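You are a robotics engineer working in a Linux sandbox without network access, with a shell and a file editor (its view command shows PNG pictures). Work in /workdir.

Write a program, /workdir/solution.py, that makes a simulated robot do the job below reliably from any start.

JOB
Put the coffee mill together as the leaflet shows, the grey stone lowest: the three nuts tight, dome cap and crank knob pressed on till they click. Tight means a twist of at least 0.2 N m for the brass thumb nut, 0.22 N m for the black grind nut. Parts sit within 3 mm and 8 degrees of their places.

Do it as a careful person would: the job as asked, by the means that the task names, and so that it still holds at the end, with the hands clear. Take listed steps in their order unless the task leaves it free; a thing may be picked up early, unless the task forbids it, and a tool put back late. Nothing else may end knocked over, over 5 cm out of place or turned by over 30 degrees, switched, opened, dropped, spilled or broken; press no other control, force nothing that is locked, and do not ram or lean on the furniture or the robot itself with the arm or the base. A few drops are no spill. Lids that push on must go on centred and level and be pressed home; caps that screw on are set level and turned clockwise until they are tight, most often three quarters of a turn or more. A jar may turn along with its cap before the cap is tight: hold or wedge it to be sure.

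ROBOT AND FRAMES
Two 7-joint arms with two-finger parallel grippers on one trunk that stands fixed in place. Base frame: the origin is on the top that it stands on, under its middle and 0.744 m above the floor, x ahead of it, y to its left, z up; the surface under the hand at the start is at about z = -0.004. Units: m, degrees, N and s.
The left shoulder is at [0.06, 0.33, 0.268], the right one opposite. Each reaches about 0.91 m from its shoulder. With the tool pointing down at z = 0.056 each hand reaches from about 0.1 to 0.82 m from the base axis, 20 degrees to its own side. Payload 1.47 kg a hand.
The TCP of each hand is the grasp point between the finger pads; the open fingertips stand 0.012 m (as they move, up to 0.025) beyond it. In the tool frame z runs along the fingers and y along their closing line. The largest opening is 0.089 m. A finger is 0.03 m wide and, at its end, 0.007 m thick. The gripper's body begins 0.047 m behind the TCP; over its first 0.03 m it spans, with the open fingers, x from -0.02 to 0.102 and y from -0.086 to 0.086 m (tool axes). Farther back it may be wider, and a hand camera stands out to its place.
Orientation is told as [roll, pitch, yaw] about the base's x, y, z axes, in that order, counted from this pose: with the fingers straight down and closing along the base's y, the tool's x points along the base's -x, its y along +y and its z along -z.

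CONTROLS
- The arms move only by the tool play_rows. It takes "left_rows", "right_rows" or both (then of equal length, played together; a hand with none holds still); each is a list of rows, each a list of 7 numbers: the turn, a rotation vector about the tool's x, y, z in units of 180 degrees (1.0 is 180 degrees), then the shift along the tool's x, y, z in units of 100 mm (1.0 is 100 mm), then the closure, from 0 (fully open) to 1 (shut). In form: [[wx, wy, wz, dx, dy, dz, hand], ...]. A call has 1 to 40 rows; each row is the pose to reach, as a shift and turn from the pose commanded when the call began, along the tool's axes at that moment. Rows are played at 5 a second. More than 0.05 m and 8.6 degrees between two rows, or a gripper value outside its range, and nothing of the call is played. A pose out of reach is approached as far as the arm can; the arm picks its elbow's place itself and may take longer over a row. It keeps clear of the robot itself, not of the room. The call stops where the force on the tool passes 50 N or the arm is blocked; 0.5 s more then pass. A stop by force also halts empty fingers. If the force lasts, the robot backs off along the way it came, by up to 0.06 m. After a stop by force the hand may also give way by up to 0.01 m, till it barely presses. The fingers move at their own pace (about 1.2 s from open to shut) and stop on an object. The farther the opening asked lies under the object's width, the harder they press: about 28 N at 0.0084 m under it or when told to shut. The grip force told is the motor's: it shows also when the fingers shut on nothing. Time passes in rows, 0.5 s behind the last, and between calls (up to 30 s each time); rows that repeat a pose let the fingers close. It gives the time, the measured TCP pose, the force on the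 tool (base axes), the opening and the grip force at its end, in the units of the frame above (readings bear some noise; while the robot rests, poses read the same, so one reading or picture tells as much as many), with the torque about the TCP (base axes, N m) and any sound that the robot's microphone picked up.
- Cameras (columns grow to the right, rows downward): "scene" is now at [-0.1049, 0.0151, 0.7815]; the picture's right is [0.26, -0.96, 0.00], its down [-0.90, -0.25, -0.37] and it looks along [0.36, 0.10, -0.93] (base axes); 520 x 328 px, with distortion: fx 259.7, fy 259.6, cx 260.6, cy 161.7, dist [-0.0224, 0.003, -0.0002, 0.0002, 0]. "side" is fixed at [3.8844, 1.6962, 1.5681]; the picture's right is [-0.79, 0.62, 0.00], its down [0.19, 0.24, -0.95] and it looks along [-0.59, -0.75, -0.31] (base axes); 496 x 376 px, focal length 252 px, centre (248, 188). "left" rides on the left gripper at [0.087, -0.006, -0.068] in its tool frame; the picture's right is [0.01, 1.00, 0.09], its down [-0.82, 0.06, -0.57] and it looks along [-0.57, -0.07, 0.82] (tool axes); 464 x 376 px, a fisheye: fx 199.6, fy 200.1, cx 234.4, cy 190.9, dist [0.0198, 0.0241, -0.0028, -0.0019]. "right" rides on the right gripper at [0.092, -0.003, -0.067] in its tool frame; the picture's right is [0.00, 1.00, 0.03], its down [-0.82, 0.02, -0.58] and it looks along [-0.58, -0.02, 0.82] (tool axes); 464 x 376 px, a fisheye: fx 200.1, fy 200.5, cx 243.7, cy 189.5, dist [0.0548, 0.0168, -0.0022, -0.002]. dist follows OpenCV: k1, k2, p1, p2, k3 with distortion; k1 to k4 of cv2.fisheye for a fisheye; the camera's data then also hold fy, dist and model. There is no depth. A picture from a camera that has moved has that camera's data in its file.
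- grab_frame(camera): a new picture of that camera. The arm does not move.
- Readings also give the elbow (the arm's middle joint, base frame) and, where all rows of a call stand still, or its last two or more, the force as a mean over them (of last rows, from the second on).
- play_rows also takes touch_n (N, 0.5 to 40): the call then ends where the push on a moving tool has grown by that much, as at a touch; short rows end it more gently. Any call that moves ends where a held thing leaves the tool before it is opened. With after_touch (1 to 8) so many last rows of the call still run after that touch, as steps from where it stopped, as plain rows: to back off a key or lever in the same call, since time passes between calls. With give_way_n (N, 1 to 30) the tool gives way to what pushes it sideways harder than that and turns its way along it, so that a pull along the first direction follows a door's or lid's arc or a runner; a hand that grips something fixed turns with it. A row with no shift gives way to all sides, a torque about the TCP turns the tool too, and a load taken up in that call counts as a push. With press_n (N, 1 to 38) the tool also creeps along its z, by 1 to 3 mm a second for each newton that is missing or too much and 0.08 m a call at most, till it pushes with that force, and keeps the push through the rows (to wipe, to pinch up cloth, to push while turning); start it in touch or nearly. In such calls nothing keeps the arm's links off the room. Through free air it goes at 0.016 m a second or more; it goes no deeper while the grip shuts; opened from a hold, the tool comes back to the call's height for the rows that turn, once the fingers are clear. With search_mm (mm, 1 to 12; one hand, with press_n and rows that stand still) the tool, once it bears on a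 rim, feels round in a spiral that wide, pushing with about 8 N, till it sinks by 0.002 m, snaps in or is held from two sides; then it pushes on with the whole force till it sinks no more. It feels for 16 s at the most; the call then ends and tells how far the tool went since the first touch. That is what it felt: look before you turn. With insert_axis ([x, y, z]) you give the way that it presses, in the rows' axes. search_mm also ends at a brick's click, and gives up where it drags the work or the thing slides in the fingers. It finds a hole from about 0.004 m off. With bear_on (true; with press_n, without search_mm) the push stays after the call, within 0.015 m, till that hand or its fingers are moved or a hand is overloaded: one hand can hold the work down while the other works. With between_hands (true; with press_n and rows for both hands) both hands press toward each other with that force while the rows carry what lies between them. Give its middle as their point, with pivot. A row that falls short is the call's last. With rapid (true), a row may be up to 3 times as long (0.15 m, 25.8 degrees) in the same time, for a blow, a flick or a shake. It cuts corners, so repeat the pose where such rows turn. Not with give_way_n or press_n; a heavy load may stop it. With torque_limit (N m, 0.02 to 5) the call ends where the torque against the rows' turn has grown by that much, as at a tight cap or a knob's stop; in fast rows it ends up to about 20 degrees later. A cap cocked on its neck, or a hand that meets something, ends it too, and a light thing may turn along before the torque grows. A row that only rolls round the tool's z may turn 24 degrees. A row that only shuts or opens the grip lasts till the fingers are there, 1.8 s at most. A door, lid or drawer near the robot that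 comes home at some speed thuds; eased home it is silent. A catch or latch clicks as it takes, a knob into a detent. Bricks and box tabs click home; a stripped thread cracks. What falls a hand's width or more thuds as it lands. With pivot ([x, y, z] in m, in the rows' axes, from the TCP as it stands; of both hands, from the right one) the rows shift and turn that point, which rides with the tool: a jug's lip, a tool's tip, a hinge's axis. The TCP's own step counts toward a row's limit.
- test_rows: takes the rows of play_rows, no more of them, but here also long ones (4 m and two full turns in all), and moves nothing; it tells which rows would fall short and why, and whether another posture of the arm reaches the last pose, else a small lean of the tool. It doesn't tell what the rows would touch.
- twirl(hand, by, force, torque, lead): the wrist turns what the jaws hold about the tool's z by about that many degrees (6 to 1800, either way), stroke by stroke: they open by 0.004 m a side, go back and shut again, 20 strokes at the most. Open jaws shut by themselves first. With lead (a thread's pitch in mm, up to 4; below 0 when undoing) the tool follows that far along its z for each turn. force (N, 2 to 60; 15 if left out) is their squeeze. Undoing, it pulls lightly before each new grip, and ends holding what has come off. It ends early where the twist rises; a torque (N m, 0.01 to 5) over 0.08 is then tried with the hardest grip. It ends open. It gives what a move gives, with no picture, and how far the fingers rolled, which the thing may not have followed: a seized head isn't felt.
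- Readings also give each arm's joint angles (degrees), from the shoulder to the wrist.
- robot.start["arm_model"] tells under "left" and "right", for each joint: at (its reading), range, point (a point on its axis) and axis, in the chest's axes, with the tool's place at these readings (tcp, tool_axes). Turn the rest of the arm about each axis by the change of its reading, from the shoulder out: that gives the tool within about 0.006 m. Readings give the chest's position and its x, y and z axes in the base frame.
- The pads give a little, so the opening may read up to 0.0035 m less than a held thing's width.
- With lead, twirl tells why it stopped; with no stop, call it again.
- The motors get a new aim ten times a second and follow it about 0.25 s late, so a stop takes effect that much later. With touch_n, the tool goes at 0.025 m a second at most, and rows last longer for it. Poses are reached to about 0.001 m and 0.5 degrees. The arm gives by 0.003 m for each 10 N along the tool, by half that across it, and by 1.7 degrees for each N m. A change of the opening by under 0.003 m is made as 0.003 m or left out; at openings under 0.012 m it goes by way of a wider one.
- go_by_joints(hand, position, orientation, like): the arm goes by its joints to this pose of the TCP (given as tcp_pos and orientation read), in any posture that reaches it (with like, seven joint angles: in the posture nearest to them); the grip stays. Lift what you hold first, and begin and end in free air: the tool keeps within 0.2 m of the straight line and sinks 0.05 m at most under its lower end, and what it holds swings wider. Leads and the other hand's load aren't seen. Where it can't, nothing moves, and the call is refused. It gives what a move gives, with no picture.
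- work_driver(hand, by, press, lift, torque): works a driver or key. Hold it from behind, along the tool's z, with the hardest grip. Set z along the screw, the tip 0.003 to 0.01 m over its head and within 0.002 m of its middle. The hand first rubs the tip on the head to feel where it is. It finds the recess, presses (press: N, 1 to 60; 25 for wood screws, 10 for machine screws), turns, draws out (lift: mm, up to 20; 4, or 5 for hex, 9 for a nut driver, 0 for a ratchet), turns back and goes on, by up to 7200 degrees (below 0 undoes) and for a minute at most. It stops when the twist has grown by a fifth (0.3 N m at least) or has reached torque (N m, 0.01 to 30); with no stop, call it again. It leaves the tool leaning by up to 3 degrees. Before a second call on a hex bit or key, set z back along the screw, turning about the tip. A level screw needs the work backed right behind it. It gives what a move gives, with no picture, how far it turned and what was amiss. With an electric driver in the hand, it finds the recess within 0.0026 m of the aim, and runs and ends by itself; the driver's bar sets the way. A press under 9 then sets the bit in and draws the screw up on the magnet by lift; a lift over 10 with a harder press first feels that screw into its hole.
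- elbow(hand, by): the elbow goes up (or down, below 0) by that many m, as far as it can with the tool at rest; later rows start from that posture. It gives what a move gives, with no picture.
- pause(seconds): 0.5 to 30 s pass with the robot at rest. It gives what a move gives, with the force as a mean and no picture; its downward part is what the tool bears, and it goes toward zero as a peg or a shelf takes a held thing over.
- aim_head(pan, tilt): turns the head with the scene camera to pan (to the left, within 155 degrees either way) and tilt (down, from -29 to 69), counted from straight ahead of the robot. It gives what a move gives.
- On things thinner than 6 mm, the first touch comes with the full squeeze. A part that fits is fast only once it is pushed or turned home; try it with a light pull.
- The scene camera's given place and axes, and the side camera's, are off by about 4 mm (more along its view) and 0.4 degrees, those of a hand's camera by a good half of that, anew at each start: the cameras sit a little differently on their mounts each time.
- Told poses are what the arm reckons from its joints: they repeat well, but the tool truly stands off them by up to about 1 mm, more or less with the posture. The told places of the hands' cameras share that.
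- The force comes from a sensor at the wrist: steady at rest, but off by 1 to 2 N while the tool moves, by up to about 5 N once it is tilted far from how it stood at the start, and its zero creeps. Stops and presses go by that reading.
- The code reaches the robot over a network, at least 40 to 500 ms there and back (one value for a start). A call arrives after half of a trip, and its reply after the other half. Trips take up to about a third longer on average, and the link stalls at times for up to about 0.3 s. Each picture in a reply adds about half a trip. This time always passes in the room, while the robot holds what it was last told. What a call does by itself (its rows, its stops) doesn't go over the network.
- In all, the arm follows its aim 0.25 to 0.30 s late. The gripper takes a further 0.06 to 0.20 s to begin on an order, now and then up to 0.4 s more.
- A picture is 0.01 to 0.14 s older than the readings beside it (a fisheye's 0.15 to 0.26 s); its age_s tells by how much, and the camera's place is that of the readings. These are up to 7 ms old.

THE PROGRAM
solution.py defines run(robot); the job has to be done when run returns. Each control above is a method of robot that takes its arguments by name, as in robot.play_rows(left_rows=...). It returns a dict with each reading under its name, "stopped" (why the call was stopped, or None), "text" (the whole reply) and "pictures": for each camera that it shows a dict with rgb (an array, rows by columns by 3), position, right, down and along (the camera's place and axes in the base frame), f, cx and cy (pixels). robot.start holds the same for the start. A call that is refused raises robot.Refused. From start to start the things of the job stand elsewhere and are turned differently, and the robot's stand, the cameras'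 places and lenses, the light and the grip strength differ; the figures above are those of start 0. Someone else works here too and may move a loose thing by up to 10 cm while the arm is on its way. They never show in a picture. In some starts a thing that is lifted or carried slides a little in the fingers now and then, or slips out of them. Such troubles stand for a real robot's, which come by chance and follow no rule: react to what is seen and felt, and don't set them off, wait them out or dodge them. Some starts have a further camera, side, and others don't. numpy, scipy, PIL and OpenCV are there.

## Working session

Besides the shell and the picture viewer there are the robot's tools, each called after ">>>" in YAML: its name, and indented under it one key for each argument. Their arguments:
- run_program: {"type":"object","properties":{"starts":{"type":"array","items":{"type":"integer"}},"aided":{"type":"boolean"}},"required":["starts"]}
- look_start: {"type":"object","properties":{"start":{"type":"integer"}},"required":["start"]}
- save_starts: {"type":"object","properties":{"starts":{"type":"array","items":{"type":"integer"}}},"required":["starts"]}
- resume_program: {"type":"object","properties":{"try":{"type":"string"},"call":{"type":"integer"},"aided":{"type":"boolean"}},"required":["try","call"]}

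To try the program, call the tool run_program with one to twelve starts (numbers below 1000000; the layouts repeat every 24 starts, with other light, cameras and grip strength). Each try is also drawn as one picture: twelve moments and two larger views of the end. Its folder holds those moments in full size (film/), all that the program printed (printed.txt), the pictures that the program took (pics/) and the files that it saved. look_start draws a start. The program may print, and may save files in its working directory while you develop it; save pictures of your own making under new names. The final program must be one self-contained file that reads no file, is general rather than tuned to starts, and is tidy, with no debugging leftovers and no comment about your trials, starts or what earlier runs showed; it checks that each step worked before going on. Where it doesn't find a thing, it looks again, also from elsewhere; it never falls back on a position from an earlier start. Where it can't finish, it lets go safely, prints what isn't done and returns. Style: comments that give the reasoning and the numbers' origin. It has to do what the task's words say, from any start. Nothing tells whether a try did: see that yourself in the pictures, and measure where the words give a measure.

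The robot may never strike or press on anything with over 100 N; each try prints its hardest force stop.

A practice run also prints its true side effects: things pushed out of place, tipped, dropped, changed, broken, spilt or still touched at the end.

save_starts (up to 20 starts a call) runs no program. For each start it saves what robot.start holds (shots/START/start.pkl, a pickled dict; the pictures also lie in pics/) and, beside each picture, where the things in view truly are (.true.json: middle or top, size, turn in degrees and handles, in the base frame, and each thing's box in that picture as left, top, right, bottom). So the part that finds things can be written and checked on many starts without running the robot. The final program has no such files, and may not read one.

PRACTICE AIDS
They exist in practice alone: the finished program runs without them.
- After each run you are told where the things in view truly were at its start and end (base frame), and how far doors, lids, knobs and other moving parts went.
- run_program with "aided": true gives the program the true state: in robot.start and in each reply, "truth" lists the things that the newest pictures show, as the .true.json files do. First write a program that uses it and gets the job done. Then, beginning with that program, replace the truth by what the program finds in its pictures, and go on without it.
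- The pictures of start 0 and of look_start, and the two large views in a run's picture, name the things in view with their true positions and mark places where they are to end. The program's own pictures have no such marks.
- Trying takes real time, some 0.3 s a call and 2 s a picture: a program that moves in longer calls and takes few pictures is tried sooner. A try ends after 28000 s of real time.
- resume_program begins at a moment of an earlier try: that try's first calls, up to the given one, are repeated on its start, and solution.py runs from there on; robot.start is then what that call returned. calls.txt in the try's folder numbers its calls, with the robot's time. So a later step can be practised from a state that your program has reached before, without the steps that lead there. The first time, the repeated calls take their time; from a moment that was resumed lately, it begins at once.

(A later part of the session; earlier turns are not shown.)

View /workdir/v/a.png

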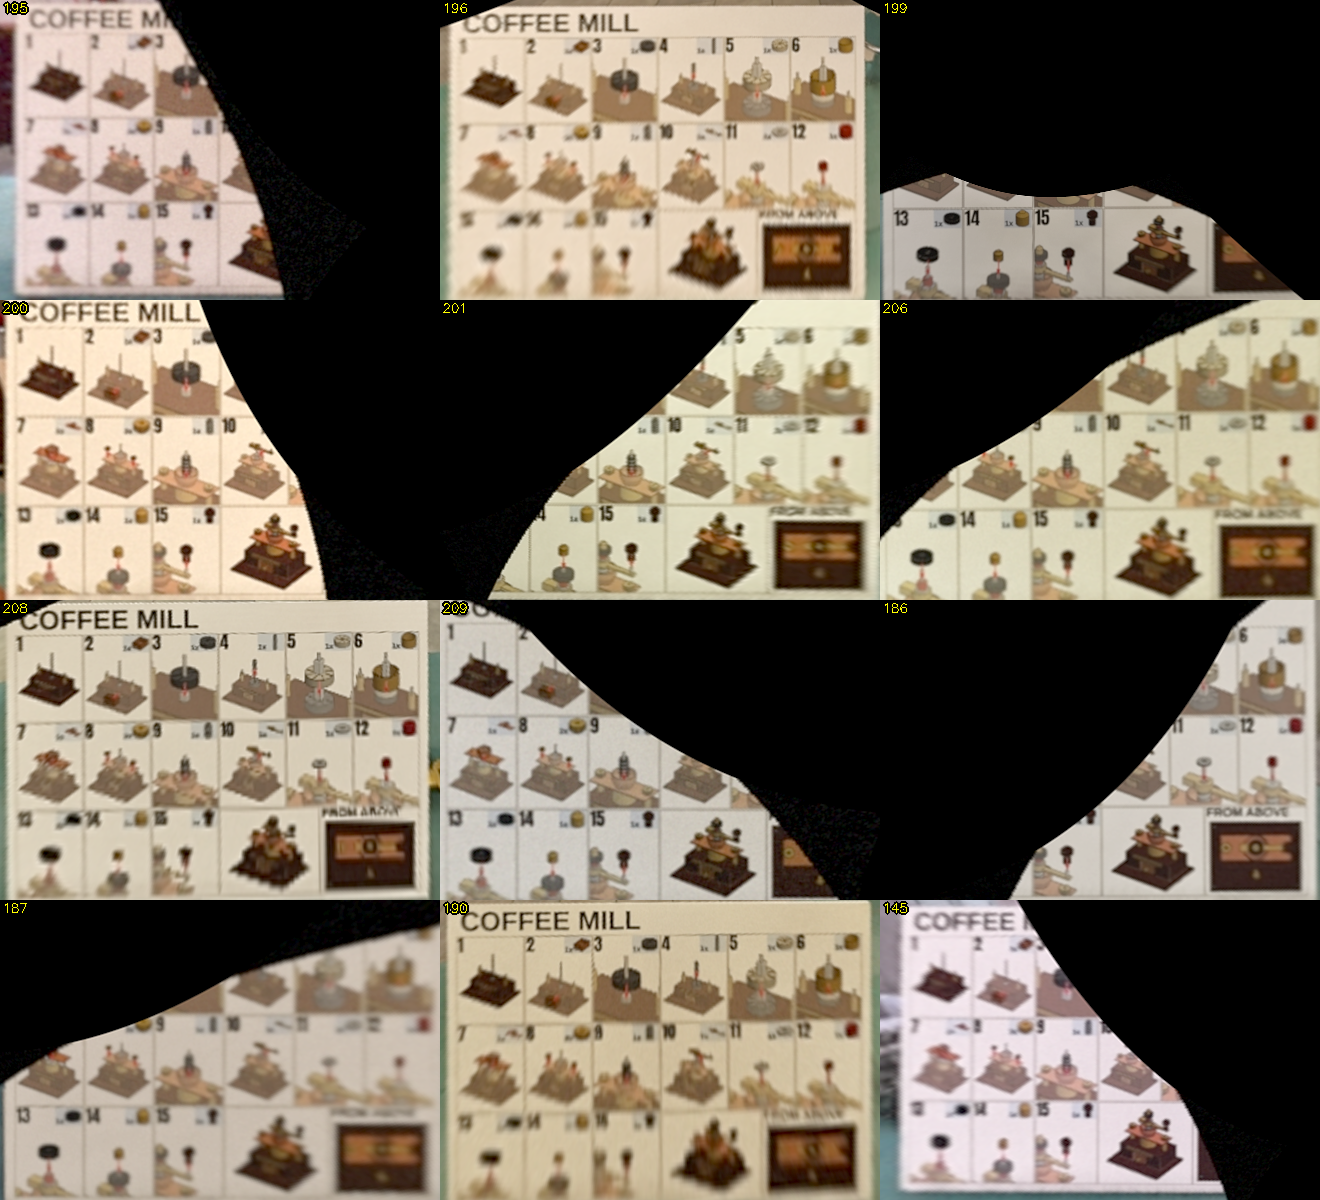

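```bash
cd /workdir; cat build.py; cat src/a_geom.py src/b_shape.py src/c_view.py
```

```text
import glob,re,sys
text='\n\n'.join(''.join(l for l in open(f) if '# DEV' not in l).strip('\n')+'\n' for f in sorted(glob.glob('/workdir/src/[a-j]_*.py')))
open(sys.argv[1] if len(sys.argv)>1 else '/workdir/solution.py','w').write(text)
print(len(text.split('\n')),'lines; longest',max(map(len,text.split('\n'))))
import copy
import itertools
from contextlib import suppress
from dataclasses import dataclass, replace
from functools import cached_property, lru_cache

import cv2
import numpy as np
from scipy import ndimage
from scipy.spatial import ConvexHull, KDTree
from scipy.spatial.transform import Rotation

# ----------------------------------------------------------------------------
# Poses: 4 x 4 matrices. Lengths are mm and angles degrees throughout; only the
# class Arm and the class View convert from and to the robot's metres.
# ----------------------------------------------------------------------------

UP = np.array([0.0, 0.0, 1.0])


def shift(x=0.0, y=0.0, z=0.0):
    pose = np.eye(4)
    pose[:3, 3] = x, y, z
    return pose


def turn(x=0.0, y=0.0, z=0.0):
    """The turn by a rotation vector."""
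    pose = np.eye(4)
    pose[:3, :3] = cv2.Rodrigues(np.radians([float(x), float(y), float(z)]))[0]
    return pose


def zoom(factor):
    return np.diag([factor, factor, factor, 1.0])


def inverse(pose):
    return np.linalg.inv(pose)


def apply(pose, points):
    return np.asarray(points, float) @ pose[:3, :3].T + pose[:3, 3]


def rotation_vector(pose):
    return Rotation.from_matrix(pose[:3, :3]).as_rotvec(degrees=True)


def first_item(pair):
    return pair[0]


def norm(vectors):
    return np.sqrt(np.square(vectors).sum(-1))


def unit(vectors):
    return vectors / (norm(vectors)[..., None] + 1e-12)


def wrap(angle, period=360.0):
    return (angle + period / 2) % period - period / 2


def azimuth(vector):
    return float(np.degrees(np.arctan2(vector[1], vector[0])))


def heading(angle):
    return np.array([np.cos(np.radians(angle)), np.sin(np.radians(angle)), 0.0])


def lean_of(pose):
    """The angle between a pose's z and the vertical."""
    return float(np.degrees(np.arccos(np.clip(pose[2, 2], -1, 1))))


def angle_about(axis, first, second):
    """The turn about a unit axis that takes one vector across it to another."""
    return float(np.degrees(np.arctan2(np.linalg.det([axis, first, second]), first @ second)))


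def between(first, last, share):
    step = inverse(first) @ last
    return first @ shift(*step[:3, 3] * share) @ turn(*rotation_vector(step) * share)


def turn_about(point, angle):
    """The turn about the vertical through a point."""
    return shift(*point) @ turn(z=angle) @ shift(*-point)


def tool_pose(point, side, tilt=0.0):
    """The tool at a point, its camera toward the azimuth `side`. With tilt 0
    the fingers point down; above 0 the hand leans toward its camera."""
    return shift(*point) @ turn(z=side) @ turn(y=tilt) @ turn(x=180)


def side_and_tilt(tool):
    side = azimuth(tool[:3, 1]) + 90
    return side, float(np.degrees(np.arctan2(-tool[:3, 2] @ heading(side), -tool[2, 2])))
from devlog import *  # DEV
from a_geom import *  # DEV

# ----------------------------------------------------------------------------
# Shapes: unions of convex solids with flat marks (holes, labels) on their faces
# ----------------------------------------------------------------------------


def ring(radius, z, x=0.0, y=0.0):
    """A polygon whose sides' middles lie on the circle."""
    count = int(np.clip(4 * round(radius / 2), 16, 48))
    angles = (np.arange(count) + 0.5) * 2 * np.pi / count
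    reach = radius / np.cos(np.pi / count)
    return np.c_[x + reach * np.cos(angles), y + reach * np.sin(angles), np.full(count, z)]


def rectangle(x0, x1, y0, y1, z):
    return np.array([[x0, y0, z], [x1, y0, z], [x1, y1, z], [x0, y1, z]], float)


def square(side, z):
    return rectangle(-side / 2, side / 2, -side / 2, side / 2, z)


def box(x0, x1, y0, y1, z0, z1):
    return np.r_[rectangle(x0, x1, y0, y1, z0), rectangle(x0, x1, y0, y1, z1)]


def lathe(*profile, x=0.0, y=0.0):
    """A convex round solid from (radius, z) pairs."""
    widest = max(radius for radius, _ in profile)
    return np.vstack([ring(widest, 0) * radius / widest + [x, y, z] for radius, z in profile])


def rod(radius, z0, z1, x=0.0, y=0.0):
    return lathe((radius, z0), (radius, z1), x=x, y=y)


class Shape:
    """What a camera can see of a thing: its edges and its coloured surfaces.

    solids: (corner points, material); marks: (outline, material), the outline
    running anticlockwise seen from outside."""

    CREASE = np.cos(np.radians(35))  # faces that meet more flatly count as one round surface

    def __init__(self, solids, marks=(), spacing=3.0):
        self.spacing = spacing
        self.corners = [np.asarray(points, float) for points, _ in solids]
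        self.planes, edges, skin = [], [], []
        for points, (_, material) in zip(self.corners, solids):
            hull = ConvexHull(points)
            self.planes.append(np.unique(hull.equations.round(5), axis=0))
            edges += self._hull_edges(hull)
            skin += self._hull_skin(hull, material)
        for outline, material in marks:
            normal = unit(np.cross(outline[1] - outline[0], outline[2] - outline[1]))
            sides = np.roll(outline, -1, axis=0) - outline
            for start, side in zip(outline, sides):
                edges += self._edge(start, start + side, normal, normal, True)
            inward = unit(np.cross(normal, sides))
            skin = [entry for entry in skin if abs((entry[0] - outline[0]) @ normal) > 0.5
                    or ((entry[0] - outline) * inward).sum(1).min() < -1]
            if material:
                middle = outline.mean(0)
                skin += [((middle * 2 + corner) / 3, normal, material)
                         for corner in outline[::len(outline) // 4]]
        (self.edge, self.tangent, self.face_a, self.face_b, self.sharp,
         self.length) = map(np.array, zip(*edges))
        self.skin, self.skin_normal, self.material = map(np.array, zip(*skin))
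        self.points = np.vstack(self.corners)

    def _edge(self, start, end, face_a, face_b, sharp):
        length = norm(end - start)
        count = max(1, int(round(length / self.spacing)))
        return [(start + (end - start) * (k + 0.5) / count, (end - start) / length,
                 face_a, face_b, sharp, length / count) for k in range(count)]

    def _hull_edges(self, hull):
        edges, normals = [], hull.equations[:, :3]
        for a, corner in itertools.product(range(len(normals)), range(3)):
            b = hull.neighbors[a, corner]
            bend = normals[a] @ normals[b]
            if a < b and bend < 0.9999:
                start, end = hull.points[np.delete(hull.simplices[a], corner)]
                edges += self._edge(start, end, normals[a], normals[b], bend < self.CREASE)
        return edges

    def _hull_skin(self, hull, material):
        """Points spread evenly over the faces, by a low-discrepancy sequence."""
        a, b, c = hull.points[hull.simplices].transpose(1, 0, 2)
        area = np.cumsum(norm(np.cross(b - a, c - a)) / 2)
        k = np.arange(int(np.clip(area[-1] / self.spacing ** 2, 20, 300))) + 0.5
        face = np.searchsorted(area, k / len(k) * area[-1])
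        u, v = np.sqrt(k * 0.7548777 % 1)[:, None], (k * 0.5698403 % 1)[:, None]
        points = a[face] * (1 - u) + u * (b[face] * (1 - v) + c[face] * v)
        return [(point, normal, material) for point, normal in zip(points, hull.equations[face, :3])]

    def scaled(self, factor):
        other = copy.copy(self)
        other.corners = [points * factor for points in self.corners]
        other.planes = [planes * [1, 1, 1, factor] for planes in self.planes]
        for name in ('edge', 'length', 'skin', 'points'):
            setattr(other, name, getattr(self, name) * factor)
        return other

    def hides(self, points, eye, inset=0.2):
        """Which points the shape hides from the eye (all in the shape's frame)."""
        hidden = np.zeros(len(points), bool)
        for planes in self.planes:
            at_point = points @ planes[:, :3].T + planes[:, 3] + inset
            change = planes[:, :3] @ eye + planes[:, 3] + inset - at_point
            crossing = -at_point / np.where(np.abs(change) < 1e-9, 1e-9, change)
            enter = np.where(change <= -1e-9, crossing, 0).max(1, initial=0)
            hidden |= enter < np.where(change > -1e-9, crossing, 1).min(1, initial=1)
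        return hidden

    def edges_seen(self, eye):
        """The indices of the creases and silhouettes that show from the eye."""
        sight = unit(eye - self.edge)
        a, b = (sight * self.face_a).sum(1) > 0, (sight * self.face_b).sum(1) > 0
        index = np.flatnonzero(np.where(self.sharp, a | b, a != b))
        return index[~self.hides(self.edge[index], eye)]

    def skin_seen(self, eye):
        index = np.flatnonzero((unit(eye - self.skin) * self.skin_normal).sum(1) > 0.35)
        return index[~self.hides(self.skin[index], eye)]

    def distance(self, points):
        """A lower bound of the points' distance from the shape; below 0 inside it."""
        return np.min([(points @ p[:, :3].T + p[:, 3]).max(1) for p in self.planes], axis=0)
from b_shape import *  # DEV

# ----------------------------------------------------------------------------
# Pictures, and fitting shapes to their edges
# ----------------------------------------------------------------------------

FULL_OPENING = 88.8

# View.colour of the table, and its mean and spread on each material, measured against the white gripper.
TABLE_TINT = np.array([-0.28, 0.0])
TINTS = {
    'black': ((-0.02, -0.02, -1.0), (0.12, 0.09, 0.4)),
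    'brass': ((0.03, -0.55, 0.0), (0.11, 0.2, 0.7)),
    'lit brass': ((0.05, -0.48, 0.6), (0.11, 0.2, 0.22)),
    'copper': ((0.4, -0.48, 0.1), (0.17, 0.2, 0.45)),
    'dark': ((0.35, -0.2, -0.95), (0.2, 0.17, 0.4)),
    'grey': ((-0.02, 0.03, -0.4), (0.09, 0.07, 0.3)),
    'red': ((0.75, -0.08, -0.35), (0.28, 0.12, 0.35)),
    'steel': ((0.0, -0.01, 0.5), (0.1, 0.1, 0.3)),
    'white': ((0.0, -0.01, 0.5), (0.08, 0.08, 0.4)),
    'wood': ((0.37, -0.42, -0.5), (0.18, 0.22, 0.6)),
}


def fingertip(opening):
    """How far the fingertips stand beyond the TCP. The fingers swing on 55 mm
    links, which gives the stated 12 mm when open and 25 mm at the most."""
    return np.sqrt(55 ** 2 - (opening / 2 - 9) ** 2) - 29.9


def gripper_solids(opening):
    """The palm and the fingers in the tool frame, measured with the other hand's camera."""
    finger = (np.r_[rectangle(-15, 15, 0, 7, 0), rectangle(-15, 15, 0, 13, -12),
                    rectangle(-15, 15, 0, 15, -42)],
              np.r_[rectangle(-15, 15, 4, 15, -35), box(-15, 15, 4, 42, -75, -58)])
    palm = np.r_[rectangle(-20, 20, -48, 48, -46), rectangle(-27, 27, -55, 55, -52),
                 rectangle(-35, 35, -55, 55, -110)]
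    return [palm] + [(solid + [0, opening / 2, fingertip(opening)]) * [1, sign, 1]
                     for solid in finger for sign in (1, -1)]


def sample(image, pixels, how=cv2.INTER_LINEAR):
    """The image's values at pixel places of any array shape."""
    flat = np.clip(pixels.reshape(-1, 2), -9, 9999).astype(np.float32)
    padded = np.zeros((len(flat) // 256 + 1, 256, 2), np.float32)
    padded.reshape(-1, 2)[:len(flat)] = flat
    values = cv2.remap(image, padded, None, how).reshape((-1,) + image.shape[2:])
    return values[:len(flat)].reshape(pixels.shape[:-1] + image.shape[2:])


class View:
    """One picture. That of a hand's camera follows the arm's `mount`, so a later
    calibration of the mount corrects earlier pictures too."""

    def __init__(self, picture, arm=None):
        self.arm = arm
        self.told = np.eye(4)
        axes = np.array([picture['right'], picture['down'], picture['along']], float).T
        self.told[:3, :3] = Rotation.from_matrix(axes).as_matrix()
        self.told[:3, 3] = np.array(picture['position']) * 1000
        self.focal = np.array([picture['f'], picture.get('fy', picture['f'])])
        self.centre = np.array([picture['cx'], picture['cy']])
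        self.distortion = np.r_[picture.get('dist', []), np.zeros(5)]
        self.fisheye = picture.get('model') == 'fisheye'
        self.rgb = np.asarray(picture['rgb'], np.uint8)
        self.opening = arm.opening if arm else None

    @property
    def tool(self):
        return self.told @ inverse(self.arm.told_mount)

    @property
    def camera(self):
        return self.tool @ self.arm.mount if self.arm else self.told

    def project(self, points):
        """Pixels of points that are given in the camera's frame."""
        across = np.hypot(points[..., 0], points[..., 1]) + 1e-9
        angle = np.arctan2(across, points[..., 2])
        k = self.distortion
        if self.fisheye:
            radius = angle * np.polyval([k[3], k[2], k[1], k[0], 1], angle ** 2)
        else:
            slope = np.tan(np.minimum(angle, 1.1))
            radius = slope * np.polyval([k[4], k[1], k[0], 1], slope ** 2)
        radius = np.where(angle < 1.4, radius, 9.0)
        return points[..., :2] * (radius / across)[..., None] * self.focal + self.centre

    def pixels(self, points):
        """Pixels of points that are given in the base frame."""
        return self.project(apply(inverse(self.camera), points))

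    def slides(self, point, offsets):
        """How far what is about a point moves in the picture when it moves by each of the offsets."""
        return (self.pixels(point + offsets) - self.pixels(point))[..., None, :]

    def outline(self, points):
        """The outline in the picture of a convex solid (camera frame)."""
        share = np.linspace(0, 1, 5)[:, None, None, None]
        dense = (points[:, None] * share + points[None] * (1 - share)).reshape(-1, 3)
        dense = dense[dense[:, 2] > 0.18 * norm(dense)]
        return cv2.convexHull(self.project(dense).round().astype(np.int32)) if len(dense) else None

    def blank(self, mask, points):
        outline = self.outline(points)
        if outline is not None:
            cv2.fillConvexPoly(mask, outline, 0)

    @cached_property
    def valid(self):
        """1 where the picture shows neither the lens's black rim nor the own gripper."""
        valid = np.ones(self.rgb.shape[:2], np.uint8)
        if self.arm:
            rows, columns = np.indices(valid.shape)
            radius = np.hypot(columns - self.centre[0], rows - self.centre[1]).astype(int)
            lit = ndimage.mean(self.rgb.max(2) > 30, radius, np.arange(radius.max()))
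            valid[radius > np.flatnonzero(lit > 0.2).max(initial=0) - 3] = 0
            for solid in gripper_solids(self.opening):
                self.blank(valid, apply(inverse(self.arm.mount), solid))
        return cv2.erode(valid, np.ones((5, 5), np.uint8), borderValue=0)

    @cached_property
    def _colours(self):
        """Per pixel (ln red/green, ln blue/green, ln brightness), and how much it looks like
        the table top. Each picture has its own cast and exposure; the table gives both."""
        logs = np.log(cv2.GaussianBlur(self.rgb.astype(np.float32), (0, 0), 0.7) + 10)
        colour = logs @ np.array([[1, -1, 0], [0, -1, 1], [0.4, 0.5, 0.1]], np.float32).T
        # Of all that lies between the arms' far reaches, the table is the bluest green.
        line = np.tan(np.linspace(-1, 1, 60))
        rays = np.stack(np.meshgrid(line, line, 1.0), axis=-1).reshape(-1, 3) @ self.told[:3, :3].T
        ground = self.told[:3, 3] + rays * self.told[2, 3] / np.maximum(-rays[:, 2:], 0.01)
        pixels = self.pixels(ground[(np.abs(ground[:, :2] - [300, 0]) < [400, 800]).all(1)])
        seen = np.r_[sample(colour, pixels[self.free(pixels)]), [[*TABLE_TINT, 4.6]]]
        seen = seen[seen[:, 2] > np.percentile(seen[:, 2], 70) - 0.8]
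        blueness = 0.4 * seen[:, 1] - seen[:, 0]
        table = np.median(seen[blueness >= np.percentile(blueness, 90) - 0.12], axis=0)
        colour += np.float32([*TABLE_TINT, 0] - table)
        # 1 at the table's own tint and beyond, 0 at grey; other hues and deep shade count less.
        tint = TABLE_TINT / (TABLE_TINT @ TABLE_TINT)
        along, aside = colour[..., :2] @ tint, np.abs(colour[..., :2] @ [tint[1], -tint[0]])
        likeness = np.clip((along - 0.3) / 0.35, 0, 1) * np.clip((0.75 - aside) / 0.3, 0, 1)
        return colour, (likeness * np.clip((colour[..., 2] + 1.5) / 0.4, 0, 1)).astype(np.float32)

    @property
    def colour(self):
        return self._colours[0]

    @property
    def table(self):
        return self._colours[1]

    def likeness(self, pixels, material):
        """How much the pixels look like the material, from 0 to 1."""
        table = sample(self.table, pixels)
        if material == 'table':
            return table
        mean, spread = TINTS[material]
        distance = (((sample(self.colour, pixels) - mean) / spread) ** 2).sum(-1)
        return (1 - table) / (1 + (distance / 8) ** 2)  # 19 in 20 pixels lie under 8

    def free(self, pixels):
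        return sample(self.valid, pixels, cv2.INTER_NEAREST) > 0

    @cached_property
    def slopes(self):
        """Gradients of brightness and two colour differences, relative to the local
        brightness, so that edges count alike in light and shade."""
        mix = np.array([[0.3, 0.55, 0.15], [0.7, -0.7, 0], [0.25, 0.25, -0.5]], np.float32)
        image = cv2.GaussianBlur(self.rgb.astype(np.float32) @ mix.T, (0, 0), 0.6)
        level = (cv2.GaussianBlur(image[..., 0], (0, 0), 6) + 40)[..., None]
        return [cv2.Scharr(image, -1, *d) / 32 / level for d in ((1, 0), (0, 1))]

    def slope_along(self, pixels, directions, how=cv2.INTER_LINEAR):
        across, down = (sample(slope, pixels, how) for slope in self.slopes)
        return norm(across * directions[..., :1] + down * directions[..., 1:])


@dataclass
class Trace:
    """The edges of a shape that show in one picture."""
    index: np.ndarray
    pixels: np.ndarray
    normals: np.ndarray
    weights: np.ndarray


def trace(view, shape, to_camera, blockers=()):
    """blockers: (shape, its pose in the camera's frame) of what may stand in front."""
    index = shape.edges_seen(inverse(to_camera)[:3, 3])
    points = apply(to_camera, shape.edge[index])
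    pixels = view.project(points)
    keep = view.free(pixels)
    for other, pose in blockers:
        back = inverse(pose)
        keep &= ~other.hides(apply(back, points), back[:3, 3])
    index, points, pixels = index[keep], points[keep], pixels[keep]
    along = view.project(points + shape.tangent[index] @ to_camera[:3, :3].T) - pixels
    # A sample speaks for the pixels along its piece of edge, three at the most.
    weights = np.minimum(norm(along) * shape.length[index], 3) / 3
    return Trace(index, pixels, unit(along)[:, ::-1] * [1, -1], weights)


def trace_posed(view, shape, pose, blockers=()):
    """The same for poses in the base frame."""
    back = inverse(view.camera)
    return trace(view, shape, back @ pose, [(other, back @ where) for other, where in blockers])


EDGE_SLOPE = 0.035  # relative slope of an edge that counts half; grain gives about a third of it


def nearest_edges(view, found, reach):
    """For each traced point the offset (pixels) to the best edge within reach, and its strength."""
    steps = np.arange(-reach - 0.5, reach + 0.51, 0.5)
    normals = found.normals[:, None]
    slope = view.slope_along(found.pixels[:, None] + steps[:, None] * normals, normals, cv2.INTER_CUBIC)
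    inner = slope[:, 1:-1]
    peaks = (inner >= slope[:, :-2]) & (inner > slope[:, 2:])
    best = (inner * peaks * np.exp(-(steps[1:-1] / reach) ** 2)).argmax(1)
    rows = np.arange(len(best))
    before, peak, after = (slope[rows, best + k] for k in range(3))
    offset = steps[best + 1] + 0.25 * np.clip((after - before) / (2 * peak - before - after + 1e-9), -1, 1)
    return offset, peaks[rows, best] * peak ** 2 / (peak ** 2 + EDGE_SLOPE ** 2)


def fit(sights, spread, reaches=(4, 3, 2, 1.5, 1.5), start=0.0):
    """Robust Gauss-Newton fit of parameters that are expected about 0 with the given spread.

    sights(parameters) lists (view, shape, pose in the camera's frame, blockers)."""
    spread = np.asarray(spread, float)
    values = np.zeros(len(spread)) + start
    for reach in reaches:
        normal, gradient = np.diag(spread ** -2), -values / spread ** 2
        nudged = [sights(values + step) for step in np.diag(spread * 0.01)]
        for k, (view, shape, to_camera, blockers) in enumerate(sights(values)):
            found = trace(view, shape, to_camera, blockers)
            if len(found.index) < 4:
                continue
            offset, strength = nearest_edges(view, found, reach)
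            moved = np.array([apply(other[k][2], shape.edge[found.index]) for other in nudged])
            rates = ((view.project(moved) - found.pixels) * found.normals).sum(2).T / (spread * 0.01)
            # Cauchy weights; one edge point is good to about 0.4 pixels.
            weights = found.weights * strength / (1 + (offset / (0.35 * reach)) ** 2) / 0.4 ** 2
            normal = normal + rates.T @ (rates * weights[:, None])
            gradient = gradient + rates.T @ (weights * offset)
        values = values + np.linalg.solve(normal, gradient)
    return values


def outline_support(views, shape, pose, offsets=np.zeros(3), blockers=()):
    """How well the pictures' edges run along the shape's (-1 to 1), with the pose moved by each of the offsets."""
    total, count = 0.0, 4.0
    for view in views:
        found = trace_posed(view, shape, pose, blockers)
        pixels = found.pixels + view.slides(pose[:3, 3], offsets)
        across = view.slope_along(pixels, found.normals) ** 2
        along = view.slope_along(pixels, found.normals[:, ::-1] * [1, -1]) ** 2
        total = total + (across - along) / (across + along + EDGE_SLOPE ** 2) @ found.weights
        count += found.weights.sum()
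    return total / count
```

```bash
cd /workdir && cat src/f_scene.py; sed -n 101,250p src/i_plan.py
```

```text
from e_parts import *  # DEV

# ----------------------------------------------------------------------------
# Finding the mill, the parts board and whatever else stands on the table
# ----------------------------------------------------------------------------

AREA = np.array([[-400.0, -1000.0], [1100.0, 1000.0]])  # all that the arms can come near
COARSE = 4.0  # the cell of maps that are made from pictures: about two pixels


def grid(cell=COARSE, z=0.0):
    x, y = np.meshgrid(*(np.arange(low + cell / 2, high, cell) for low, high in AREA.T), indexing='ij')
    return np.stack([x, y, np.zeros_like(x) + z], axis=-1).astype(np.float32)


def cells(chart, points):
    """The index into a map of AREA for each point."""
    cell = (AREA[1, 0] - AREA[0, 0]) / len(chart)
    return tuple(((points[..., k] - AREA[0, k]) / cell).clip(0, chart.shape[k] - 1).astype(int) for k in (0, 1))


def disc(radius):
    return (norm(np.stack(np.mgrid[-radius:radius + 1, -radius:radius + 1], -1)) < radius + 0.4).astype(np.uint8)


def mosaic(views, points, material, shown=None):
    """How much each point looks like the material (with None: its colour), over the views
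    that show it. Near ones count most, and what is only seen from over a metre away fades."""
    total, weights = 0.0, 1.0
    for k, view in enumerate(views):
        pixels = view.pixels(points)
        weight = (view.free(pixels) if shown is None else shown[k]) * (1000 / norm(points - view.camera[:3, 3])) ** 4
        value = view.likeness(pixels, material) if material else sample(view.colour, pixels).T
        total, weights = total + weight * value, weights + weight
    return total / weights


def nearest_views(views, point, count):
    showing = [view for view in views if view.free(view.pixels(point[None]))[0]]
    return sorted(showing, key=lambda view: norm(view.camera[:3, 3] - point))[:count]


def in_stereo_range(offsets):
    """Pairs of pictures are matched up to 700 mm from the eyes, and 65 degrees from straight down."""
    return (norm(offsets) < 700) & (offsets[..., 2] < -0.42 * norm(offsets))


def stereo_points(first, second):
    """Points on the patterned surfaces and edges that two pictures from nearby places show."""
    def blur(image, radius=3):
        return cv2.GaussianBlur(image, (0, 0), radius)

    # Both are redrawn with their rows in planes through the two eyes, at their own
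    # 200 pixels to the radian. 64 shifts then reach to 130 mm from the eyes.
    eye = first.camera[:3, 3]
    base = second.camera[:3, 3] - eye
    aside = unit(np.cross(UP, base))
    roll, along = np.mgrid[-230:230, -240:240][..., None] / 200
    rays = np.sin(along) * unit(base) + np.cos(along) * (np.sin(roll) * aside
                                                         + np.cos(roll) * np.cross(aside, unit(base)))
    layers = []
    for view in (first, second):
        pixels = view.project(rays @ view.camera[:3, :3])
        grey = np.log(sample(view.rgb @ np.float32([0.6, 0.3, 0.1]), pixels) + 20)
        detail = blur(grey, 0.8) - blur(grey, 4)
        layers.append(np.array([detail, blur(detail ** 2) + 0.02 ** 2, view.free(pixels)]))
    detail, power, free = layers[0]
    scores = np.empty((64,) + detail.shape, np.int8)  # correlation in percent
    for k in range(len(scores)):
        other = np.roll(layers[1], k, axis=2)
        scores[k] = 200 * blur(detail * other[0]) / (power + other[1]) * free * other[2]
    best = scores[1:-1].argmax(0) + 1
    before, peak, after = (np.take_along_axis(scores, best[None] + k, 0)[0] / 100 for k in (-1, 0, 1))
    rival = np.max([score * (np.abs(best - k) > 3) for k, score in enumerate(scores)], axis=0) / 100
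    parallax = best + 0.5 * (after - before) / (2 * peak - before - after + 0.001)
    sure = (16 * parallax * (peak > np.maximum(0.7, rival + 0.12))).astype(np.int16)
    sure = cv2.filterSpeckles(sure, 0, 60, 12)[0] > 16
    angle = along[sure, 0]
    depth = norm(base) / (np.tan(angle) - np.tan(angle - parallax[sure] / 200)) / np.cos(angle)
    return (eye + rays[sure] * depth[:, None])[depth < 700]


def stereo_heights(views):
    """A map of the points that a second pair of pictures confirms, by five of its own close by."""
    clouds = []
    for first, second in zip(views[::2], views[1::2]):
        points = stereo_points(first, second)
        points = points[(points[:, 2] > 30) & (points[:, 2] < first.tool[2, 3] - 25)]  # higher up is only the robot
        # A third of a pixel makes 8 mm at 450 mm, and more with the square of the distance.
        clouds.append((KDTree(points), 8 * np.maximum(norm(points - first.camera[:3, 3]) / 450, 1) ** 2))
    heights = np.full(grid().shape[:2], -50, np.float32)
    for (cloud, error), (other, _) in itertools.permutations(clouds, 2):
        points = cloud.data[other.query(cloud.data, [5], distance_upper_bound=20)[0][:, 0] < error]
        np.maximum.at(heights, cells(heights, points), points[:, 2])
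    return heights


def find_slab(views, shape, material, table_z, spread):
    """Finds a shape whose first solid is a big flat slab: first as a rectangle of the right
    colour in a rim of table, then by its edges. Returns (support, pose, scale)."""
    points = grid(z=table_z + PLATE)
    inside, around = mosaic(views, points, material), mosaic(views, points, 'table')
    low, high = shape.corners[0].min(0), shape.corners[0].max(0)
    offsets = np.stack(np.mgrid[-40:41, -40:41, :1], axis=-1)[:, :, 0] * COARSE
    best, yaws, results = np.full(inside.shape, -9.0), np.zeros(inside.shape), []
    for yaw in range(0, 180, 4):
        outside = (np.abs(apply(turn(z=-yaw), offsets)) - (high - low) / 2)[..., :2].max(-1)
        core, rim = outside < 0, (outside > 3) & (outside < 22)
        core, rim = core / core.sum(), rim / rim.sum()
        score = cv2.filter2D(inside, -1, core) + cv2.filter2D(around, -1, rim / 2 - core)
        best, yaws = np.maximum(best, score), np.where(score > best, yaw, yaws)
    for _ in range(3):
        peak = np.unravel_index(best.argmax(), best.shape)
        best[norm(points - points[peak]) < 80] = -9
        near = nearest_views(views, points[peak], 5)
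        for flip in (0, 180):
            guess = shift(*points[peak][:2], table_z) @ turn(z=yaws[peak] + flip)

            def posed(q):
                return shift(*q[:3]) @ guess @ turn(z=q[3]) @ zoom(1 + q[4]) @ shift(*-(low + high)[:2] / 2)

            q = fit(lambda q: [(view, shape, inverse(view.camera) @ posed(q), ()) for view in near],
                    spread, (9, 7, 6, 5, 4, 3, 2, 2))
            results.append((outline_support(near, shape, posed(q)), posed(q) @ zoom(1 / (1 + q[4])), 1 + q[4]))
    log('slab', np.array([r[0] for r in results]))  # DEV
    return max(results, key=lambda result: result[0])


def find_board(views, shape, table_z):
    """The board's rib and peg are faint and may carry parts, so the end
    that they are at is taken to be the one with more edges of any kind."""
    def clutter(pose):
        points = apply(pose, shape.edge[shape.edge[:, 2] > 10])
        return sum(norm(sample(slope, view.pixels(points))) @ view.free(view.pixels(points))
                   for view in nearest_views(views, pose[:3, 3], 4) for slope in view.slopes)

    support, pose, _ = find_slab(views, shape, 'copper', table_z, (15, 15, 0.01, 5, 0.0001))
    log('board', support, [clutter(p) for p in (pose, pose @ turn(z=180))])  # DEV
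    return max(pose, pose @ turn(z=180), key=clutter) if support > 0.45 else None


FINGERTIPS = Shape([(box(-14.75, 14.75, 44.8, 49.9, -4, 11.1) * [1, sign, 1], None) for sign in (1, -1)], spacing=2)


def calibrate(views, arms, mill, scale, spindle_tops):
    """Fits the mill's pose and size together with the mounts of the hands' cameras. Each arm
    gets its own pose of the mill, as each stands off its told pose in its own way; where it
    has felt the spindle's top, that fixes the height. The open fingertips tie each camera
    to the place where parts are held. Returns the scale."""
    def pose_all(q):
        for arm, own in zip(arms, np.split(q[5:], len(arms))):
            arm.mount = arm.told_mount @ shift(*own[:3]) @ turn(*own[3:6])
            arm.mill = mill @ shift(*q[:3] + own[6:9]) @ turn(*own[9:] + UP * q[3])
            if arm in spindle_tops:
                arm.mill[2, 3] = spindle_tops[arm] - SPINDLE_TOP * (scale + q[4])

    def of_mill(q):
        pose_all(q)
        return [(view, BODY, inverse(view.camera) @ view.arm.mill @ zoom(scale + q[4]), ()) for view in views]

    def with_fingers(q):
        return of_mill(q) + [(view, FINGERTIPS, inverse(view.arm.mount), ()) for view in unmasked]

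    unmasked = [copy.copy(view) for view in views]
    for view in unmasked:
        view.valid = np.ones_like(view.valid)
    spread = [5, 5, 5, 2, 0.02] + ([3, 3, 4] + [0.3] * 3 + [0.6] * 3 + [0.1] * 3) * len(arms)
    q = fit(with_fingers, spread, (2, 1.5, 1.5, 1.5), fit(of_mill, spread, (9, 7, 5, 4, 3, 2, 1.5)))
    log('calibrate', q[:5], q[5:17], q[17:])  # DEV
    pose_all(q)
    for arm in arms:  # the mill stands level; its top is where the fit has to hold
        arm.mill = shift(*apply(arm.mill, UP * 170)[:2], arm.mill[2, 3]) @ turn(z=azimuth(arm.mill[:3, 0]))
    return scale + q[4]
                tool = turn_about(apply(part.pose @ hold, UP * fingertip(opening)), skew) @ part.pose @ hold
                cost = self.strain(arm, tool, kind.span(hold), opening, least) + self.distrust(arm, tool)
                if cost < np.inf and kind.shape.distance(
                        apply(inverse(part.pose) @ tool, empty_hand(opening)[::2])).min() > 1.5:
                    cost += (2 * (spare < 20) + 10 * bool(endwise) + 20 * (kind.hold < 0 < height)
                             + abs(skew) / 10 + abs(offset) / 4 + abs(tilt - tilts[0]) / 20
                             + norm(rotation_vector(inverse(arm.aim) @ tool)) / 150)
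                    found.append(Grasp(arm, hold, tool, opening, cost))
        return sorted(found, key=lambda grasp: grasp.cost)

    def options(self, part, grasps, goals, mounts):
        """The plans that join one of the grasps with one of the goals, the easiest first."""
        found = []
        for grasp, goal in itertools.product(grasps, goals):
            width = part.kind.span(grasp.hold)
            # Set down with tilted fingers, a part may have to fall the last 3 mm.
            tool = shift(z=part.kind.short if mounts else 3) @ self.world.mill @ goal @ grasp.hold
            if abs(tool[2, 1]) < 0.1 and -60 < side_and_tilt(tool)[1] < 50:
                cost = (grasp.cost + self.distrust(grasp.arm, tool)
                        + self.strain(grasp.arm, tool, width, width + 10, 2 if mounts else 10))
                if mounts and part.kind.name == 'drawer':
                    slide = self.world.mill[:3, 1] * (DRAWER_OUT - DRAWER_IN) * self.world.scale
                    cost += self.strain(grasp.arm, shift(*slide) @ tool, width, width + 10)
                found.append((cost, Plan(part, grasp, goal, mounts)))
        return [plan for cost, plan in sorted(found, key=first_item) if cost < np.inf]

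    def first_workable(self, plans, refused):
        """The first plan that the robot agrees to; `refused` gathers the tool poses that it does not."""
        for plan in plans:
            grasp, goal = plan.grasp, self.world.mill @ plan.goal
            ends = ((grasp.tool, empty_hand(grasp.opening)),
                    (goal @ grasp.hold, laden_hand(plan.part.kind, grasp.hold)))
            if len(refused) < 60 and not any(arm is grasp.arm and np.allclose(tool, other, atol=0.05)
                                             for tool, _ in ends for arm, other in refused):
                barred = next((tool for tool, hand in ends if not self.way_to(grasp.arm, tool, hand)), None)
                (start, _), (end, laden) = ends
                if barred is None and any(self.world.routes(grasp.arm, start, end, laden)):
                    return plan
                refused.append((grasp.arm, end if barred is None else barred))
        return None

    def onward(self, part, seats, least):
        """Takes an upright part to one of its seats, and turns any other a quarter turn nearer to upright."""
        if part.rest:
            return self.to_table(part, (), least, max(rest for rest in part.kind.rests if rest < abs(part.rest)))
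        return self.first_workable(self.options(part, self.grasps(part, part.kind.tilts, least), seats, True), [])

    def free_spots(self, part):
        """Places on the table with room all round, near the mill and handy for both arms."""
        world = self.world
        points = grid(z=world.table_z)
        free = world.table & (world.charts[0][cells(world.ground, points)] < world.table_z)
        free &= ~self.in_drawer_lane(points)
        score = (np.minimum(ndimage.distance_transform_edt(free) * COARSE, 130)
                 - 0.1 * norm(points - world.mill[:3, 3]) - 0.05 * norm(points - part.middle))
        for arm in self.arms:
            score -= 0.25 * np.maximum(np.abs(norm((points - arm.shoulder)[..., :2]) - 460) - 140, 0)
        for _ in range(8):
            spot = points[np.unravel_index(score.argmax(), score.shape)]
            score[norm(points - spot) < 90] = -np.inf
            yield spot

    def goals_at(self, spot, kind, rest):
        poses = [shift(*spot) @ turn(z=yaw) @ kind.resting(rest) for yaw in range(0, 360, 15)]
        return [inverse(self.world.mill) @ pose for pose in poses
                if self.world.depth(apply(pose, kind.shape.edge), MARGINS.index(16)) < 0]

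    def resting_place(self, part, arm, hold):
        """Where a part that is in the hand can be set down, or None."""
        for rest, spot in itertools.product(sorted(part.kind.rests, key=abs), self.free_spots(part)):
            goals = self.goals_at(spot, part.kind, rest)
            for plan in self.options(part, [Grasp(arm, hold)], goals, False)[:3]:
                if self.way_to(arm, self.world.mill @ plan.goal @ hold, laden_hand(part.kind, hold)):
                    return self.world.mill @ plan.goal
        return None

    def in_drawer_lane(self, points):
        """Whether the points are where the drawer, and the fingers beside it, still have to pass."""
        x, y, _ = np.moveaxis(apply(inverse(self.world.mill), points), -1, 0) / self.world.scale
        return (np.abs(x) < 60) & (y < FRONT) & (y > -175) & (not self.world.mounted)

    def to_table(self, part, seats, least, rest=None, skew=0, offset=0):
        """Sets the part down elsewhere; if seats are given, then so that it can go onward from there."""
        world, kind = self.world, part.kind
        rest = part.rest if rest is None else rest
        grasps, refused = self.grasps(part, self.SHIFT_TILTS, least, skew, offset), []
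        for spot in self.free_spots(part) if grasps else ():
            goals = self.goals_at(spot, kind, rest)
            if abs(part.rest - rest) == 90 and kind.height < 3 * kind.width:
                goals += self.goals_at(spot, kind, (8 * rest + part.rest) / 9)  # a squat part tips on by itself
            for _ in range(6 if kind.period > 90 or rest else 1):
                plan = self.first_workable(self.options(part, grasps, goals, False), refused)
                if plan is None:
                    break
                if not seats or self.onward(Part(kind, world.mill @ plan.goal), seats, 2):
                    return plan
                goals = [goal for goal in goals if goal[:3, 1] @ plan.goal[:3, 1] < 0.8]
        return None

    def make_room(self, part, seats, least):
        """Moves another part that lies where the hand has to go."""
        self.redraw(self.world.loose)
        plan = self.onward(part, seats, least) or self.to_table(part, seats, least)
        if plan is None:
            return None
        hand = np.r_[empty_hand(plan.grasp.opening), laden_hand(part.kind, plan.grasp.hold)]
        swept = np.vstack([apply(pose @ plan.grasp.hold, hand) for pose in (part.pose, self.world.mill @ plan.goal)])
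        for other in self.world.loose:
            if (other is not part and other.pose is not None
                    and other.kind.shape.distance(apply(inverse(other.pose), swept)).min() < 12):
                plan = self.out_of_the_way(other)
                if plan:
                    return plan
        return None

    def out_of_the_way(self, part):
        self.redraw([part])
        return self.to_table(part, (), 6) or self.to_table(part, (), 2) or self.fish_out(part)

    def fish_out(self, part):
        """Takes a part from a cramped place by whatever hold there is."""
        self.redraw([part])
        skews = (0, 15, -15, 30, -30, 42, -42) if part.rest % 180 or len(part.kind.sides) <= 4 else (0,)
        for least, offset, skew in itertools.product((2, 0), (0, 10, -10), skews):
            plan = self.to_table(part, (), least, skew=skew, offset=offset)
            if plan:
                return plan
        return None

    def next_move(self, part, seats):
        """The next move that brings the part nearer to one of its seats, or None."""
        for other in self.world.loose:
            if other is not part and other.pose is not None and self.in_drawer_lane(
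                    apply(other.pose, other.kind.shape.edge)).any():
                return self.out_of_the_way(other)
        if self.world.askew(part):
            return self.out_of_the_way(part)
        for least in (6, 2):
            self.redraw([part])
            for way in (self.onward, self.to_table, self.make_room):
                plan = way(part, seats, least)
                if plan:
                    return plan
        return self.fish_out(part)
```

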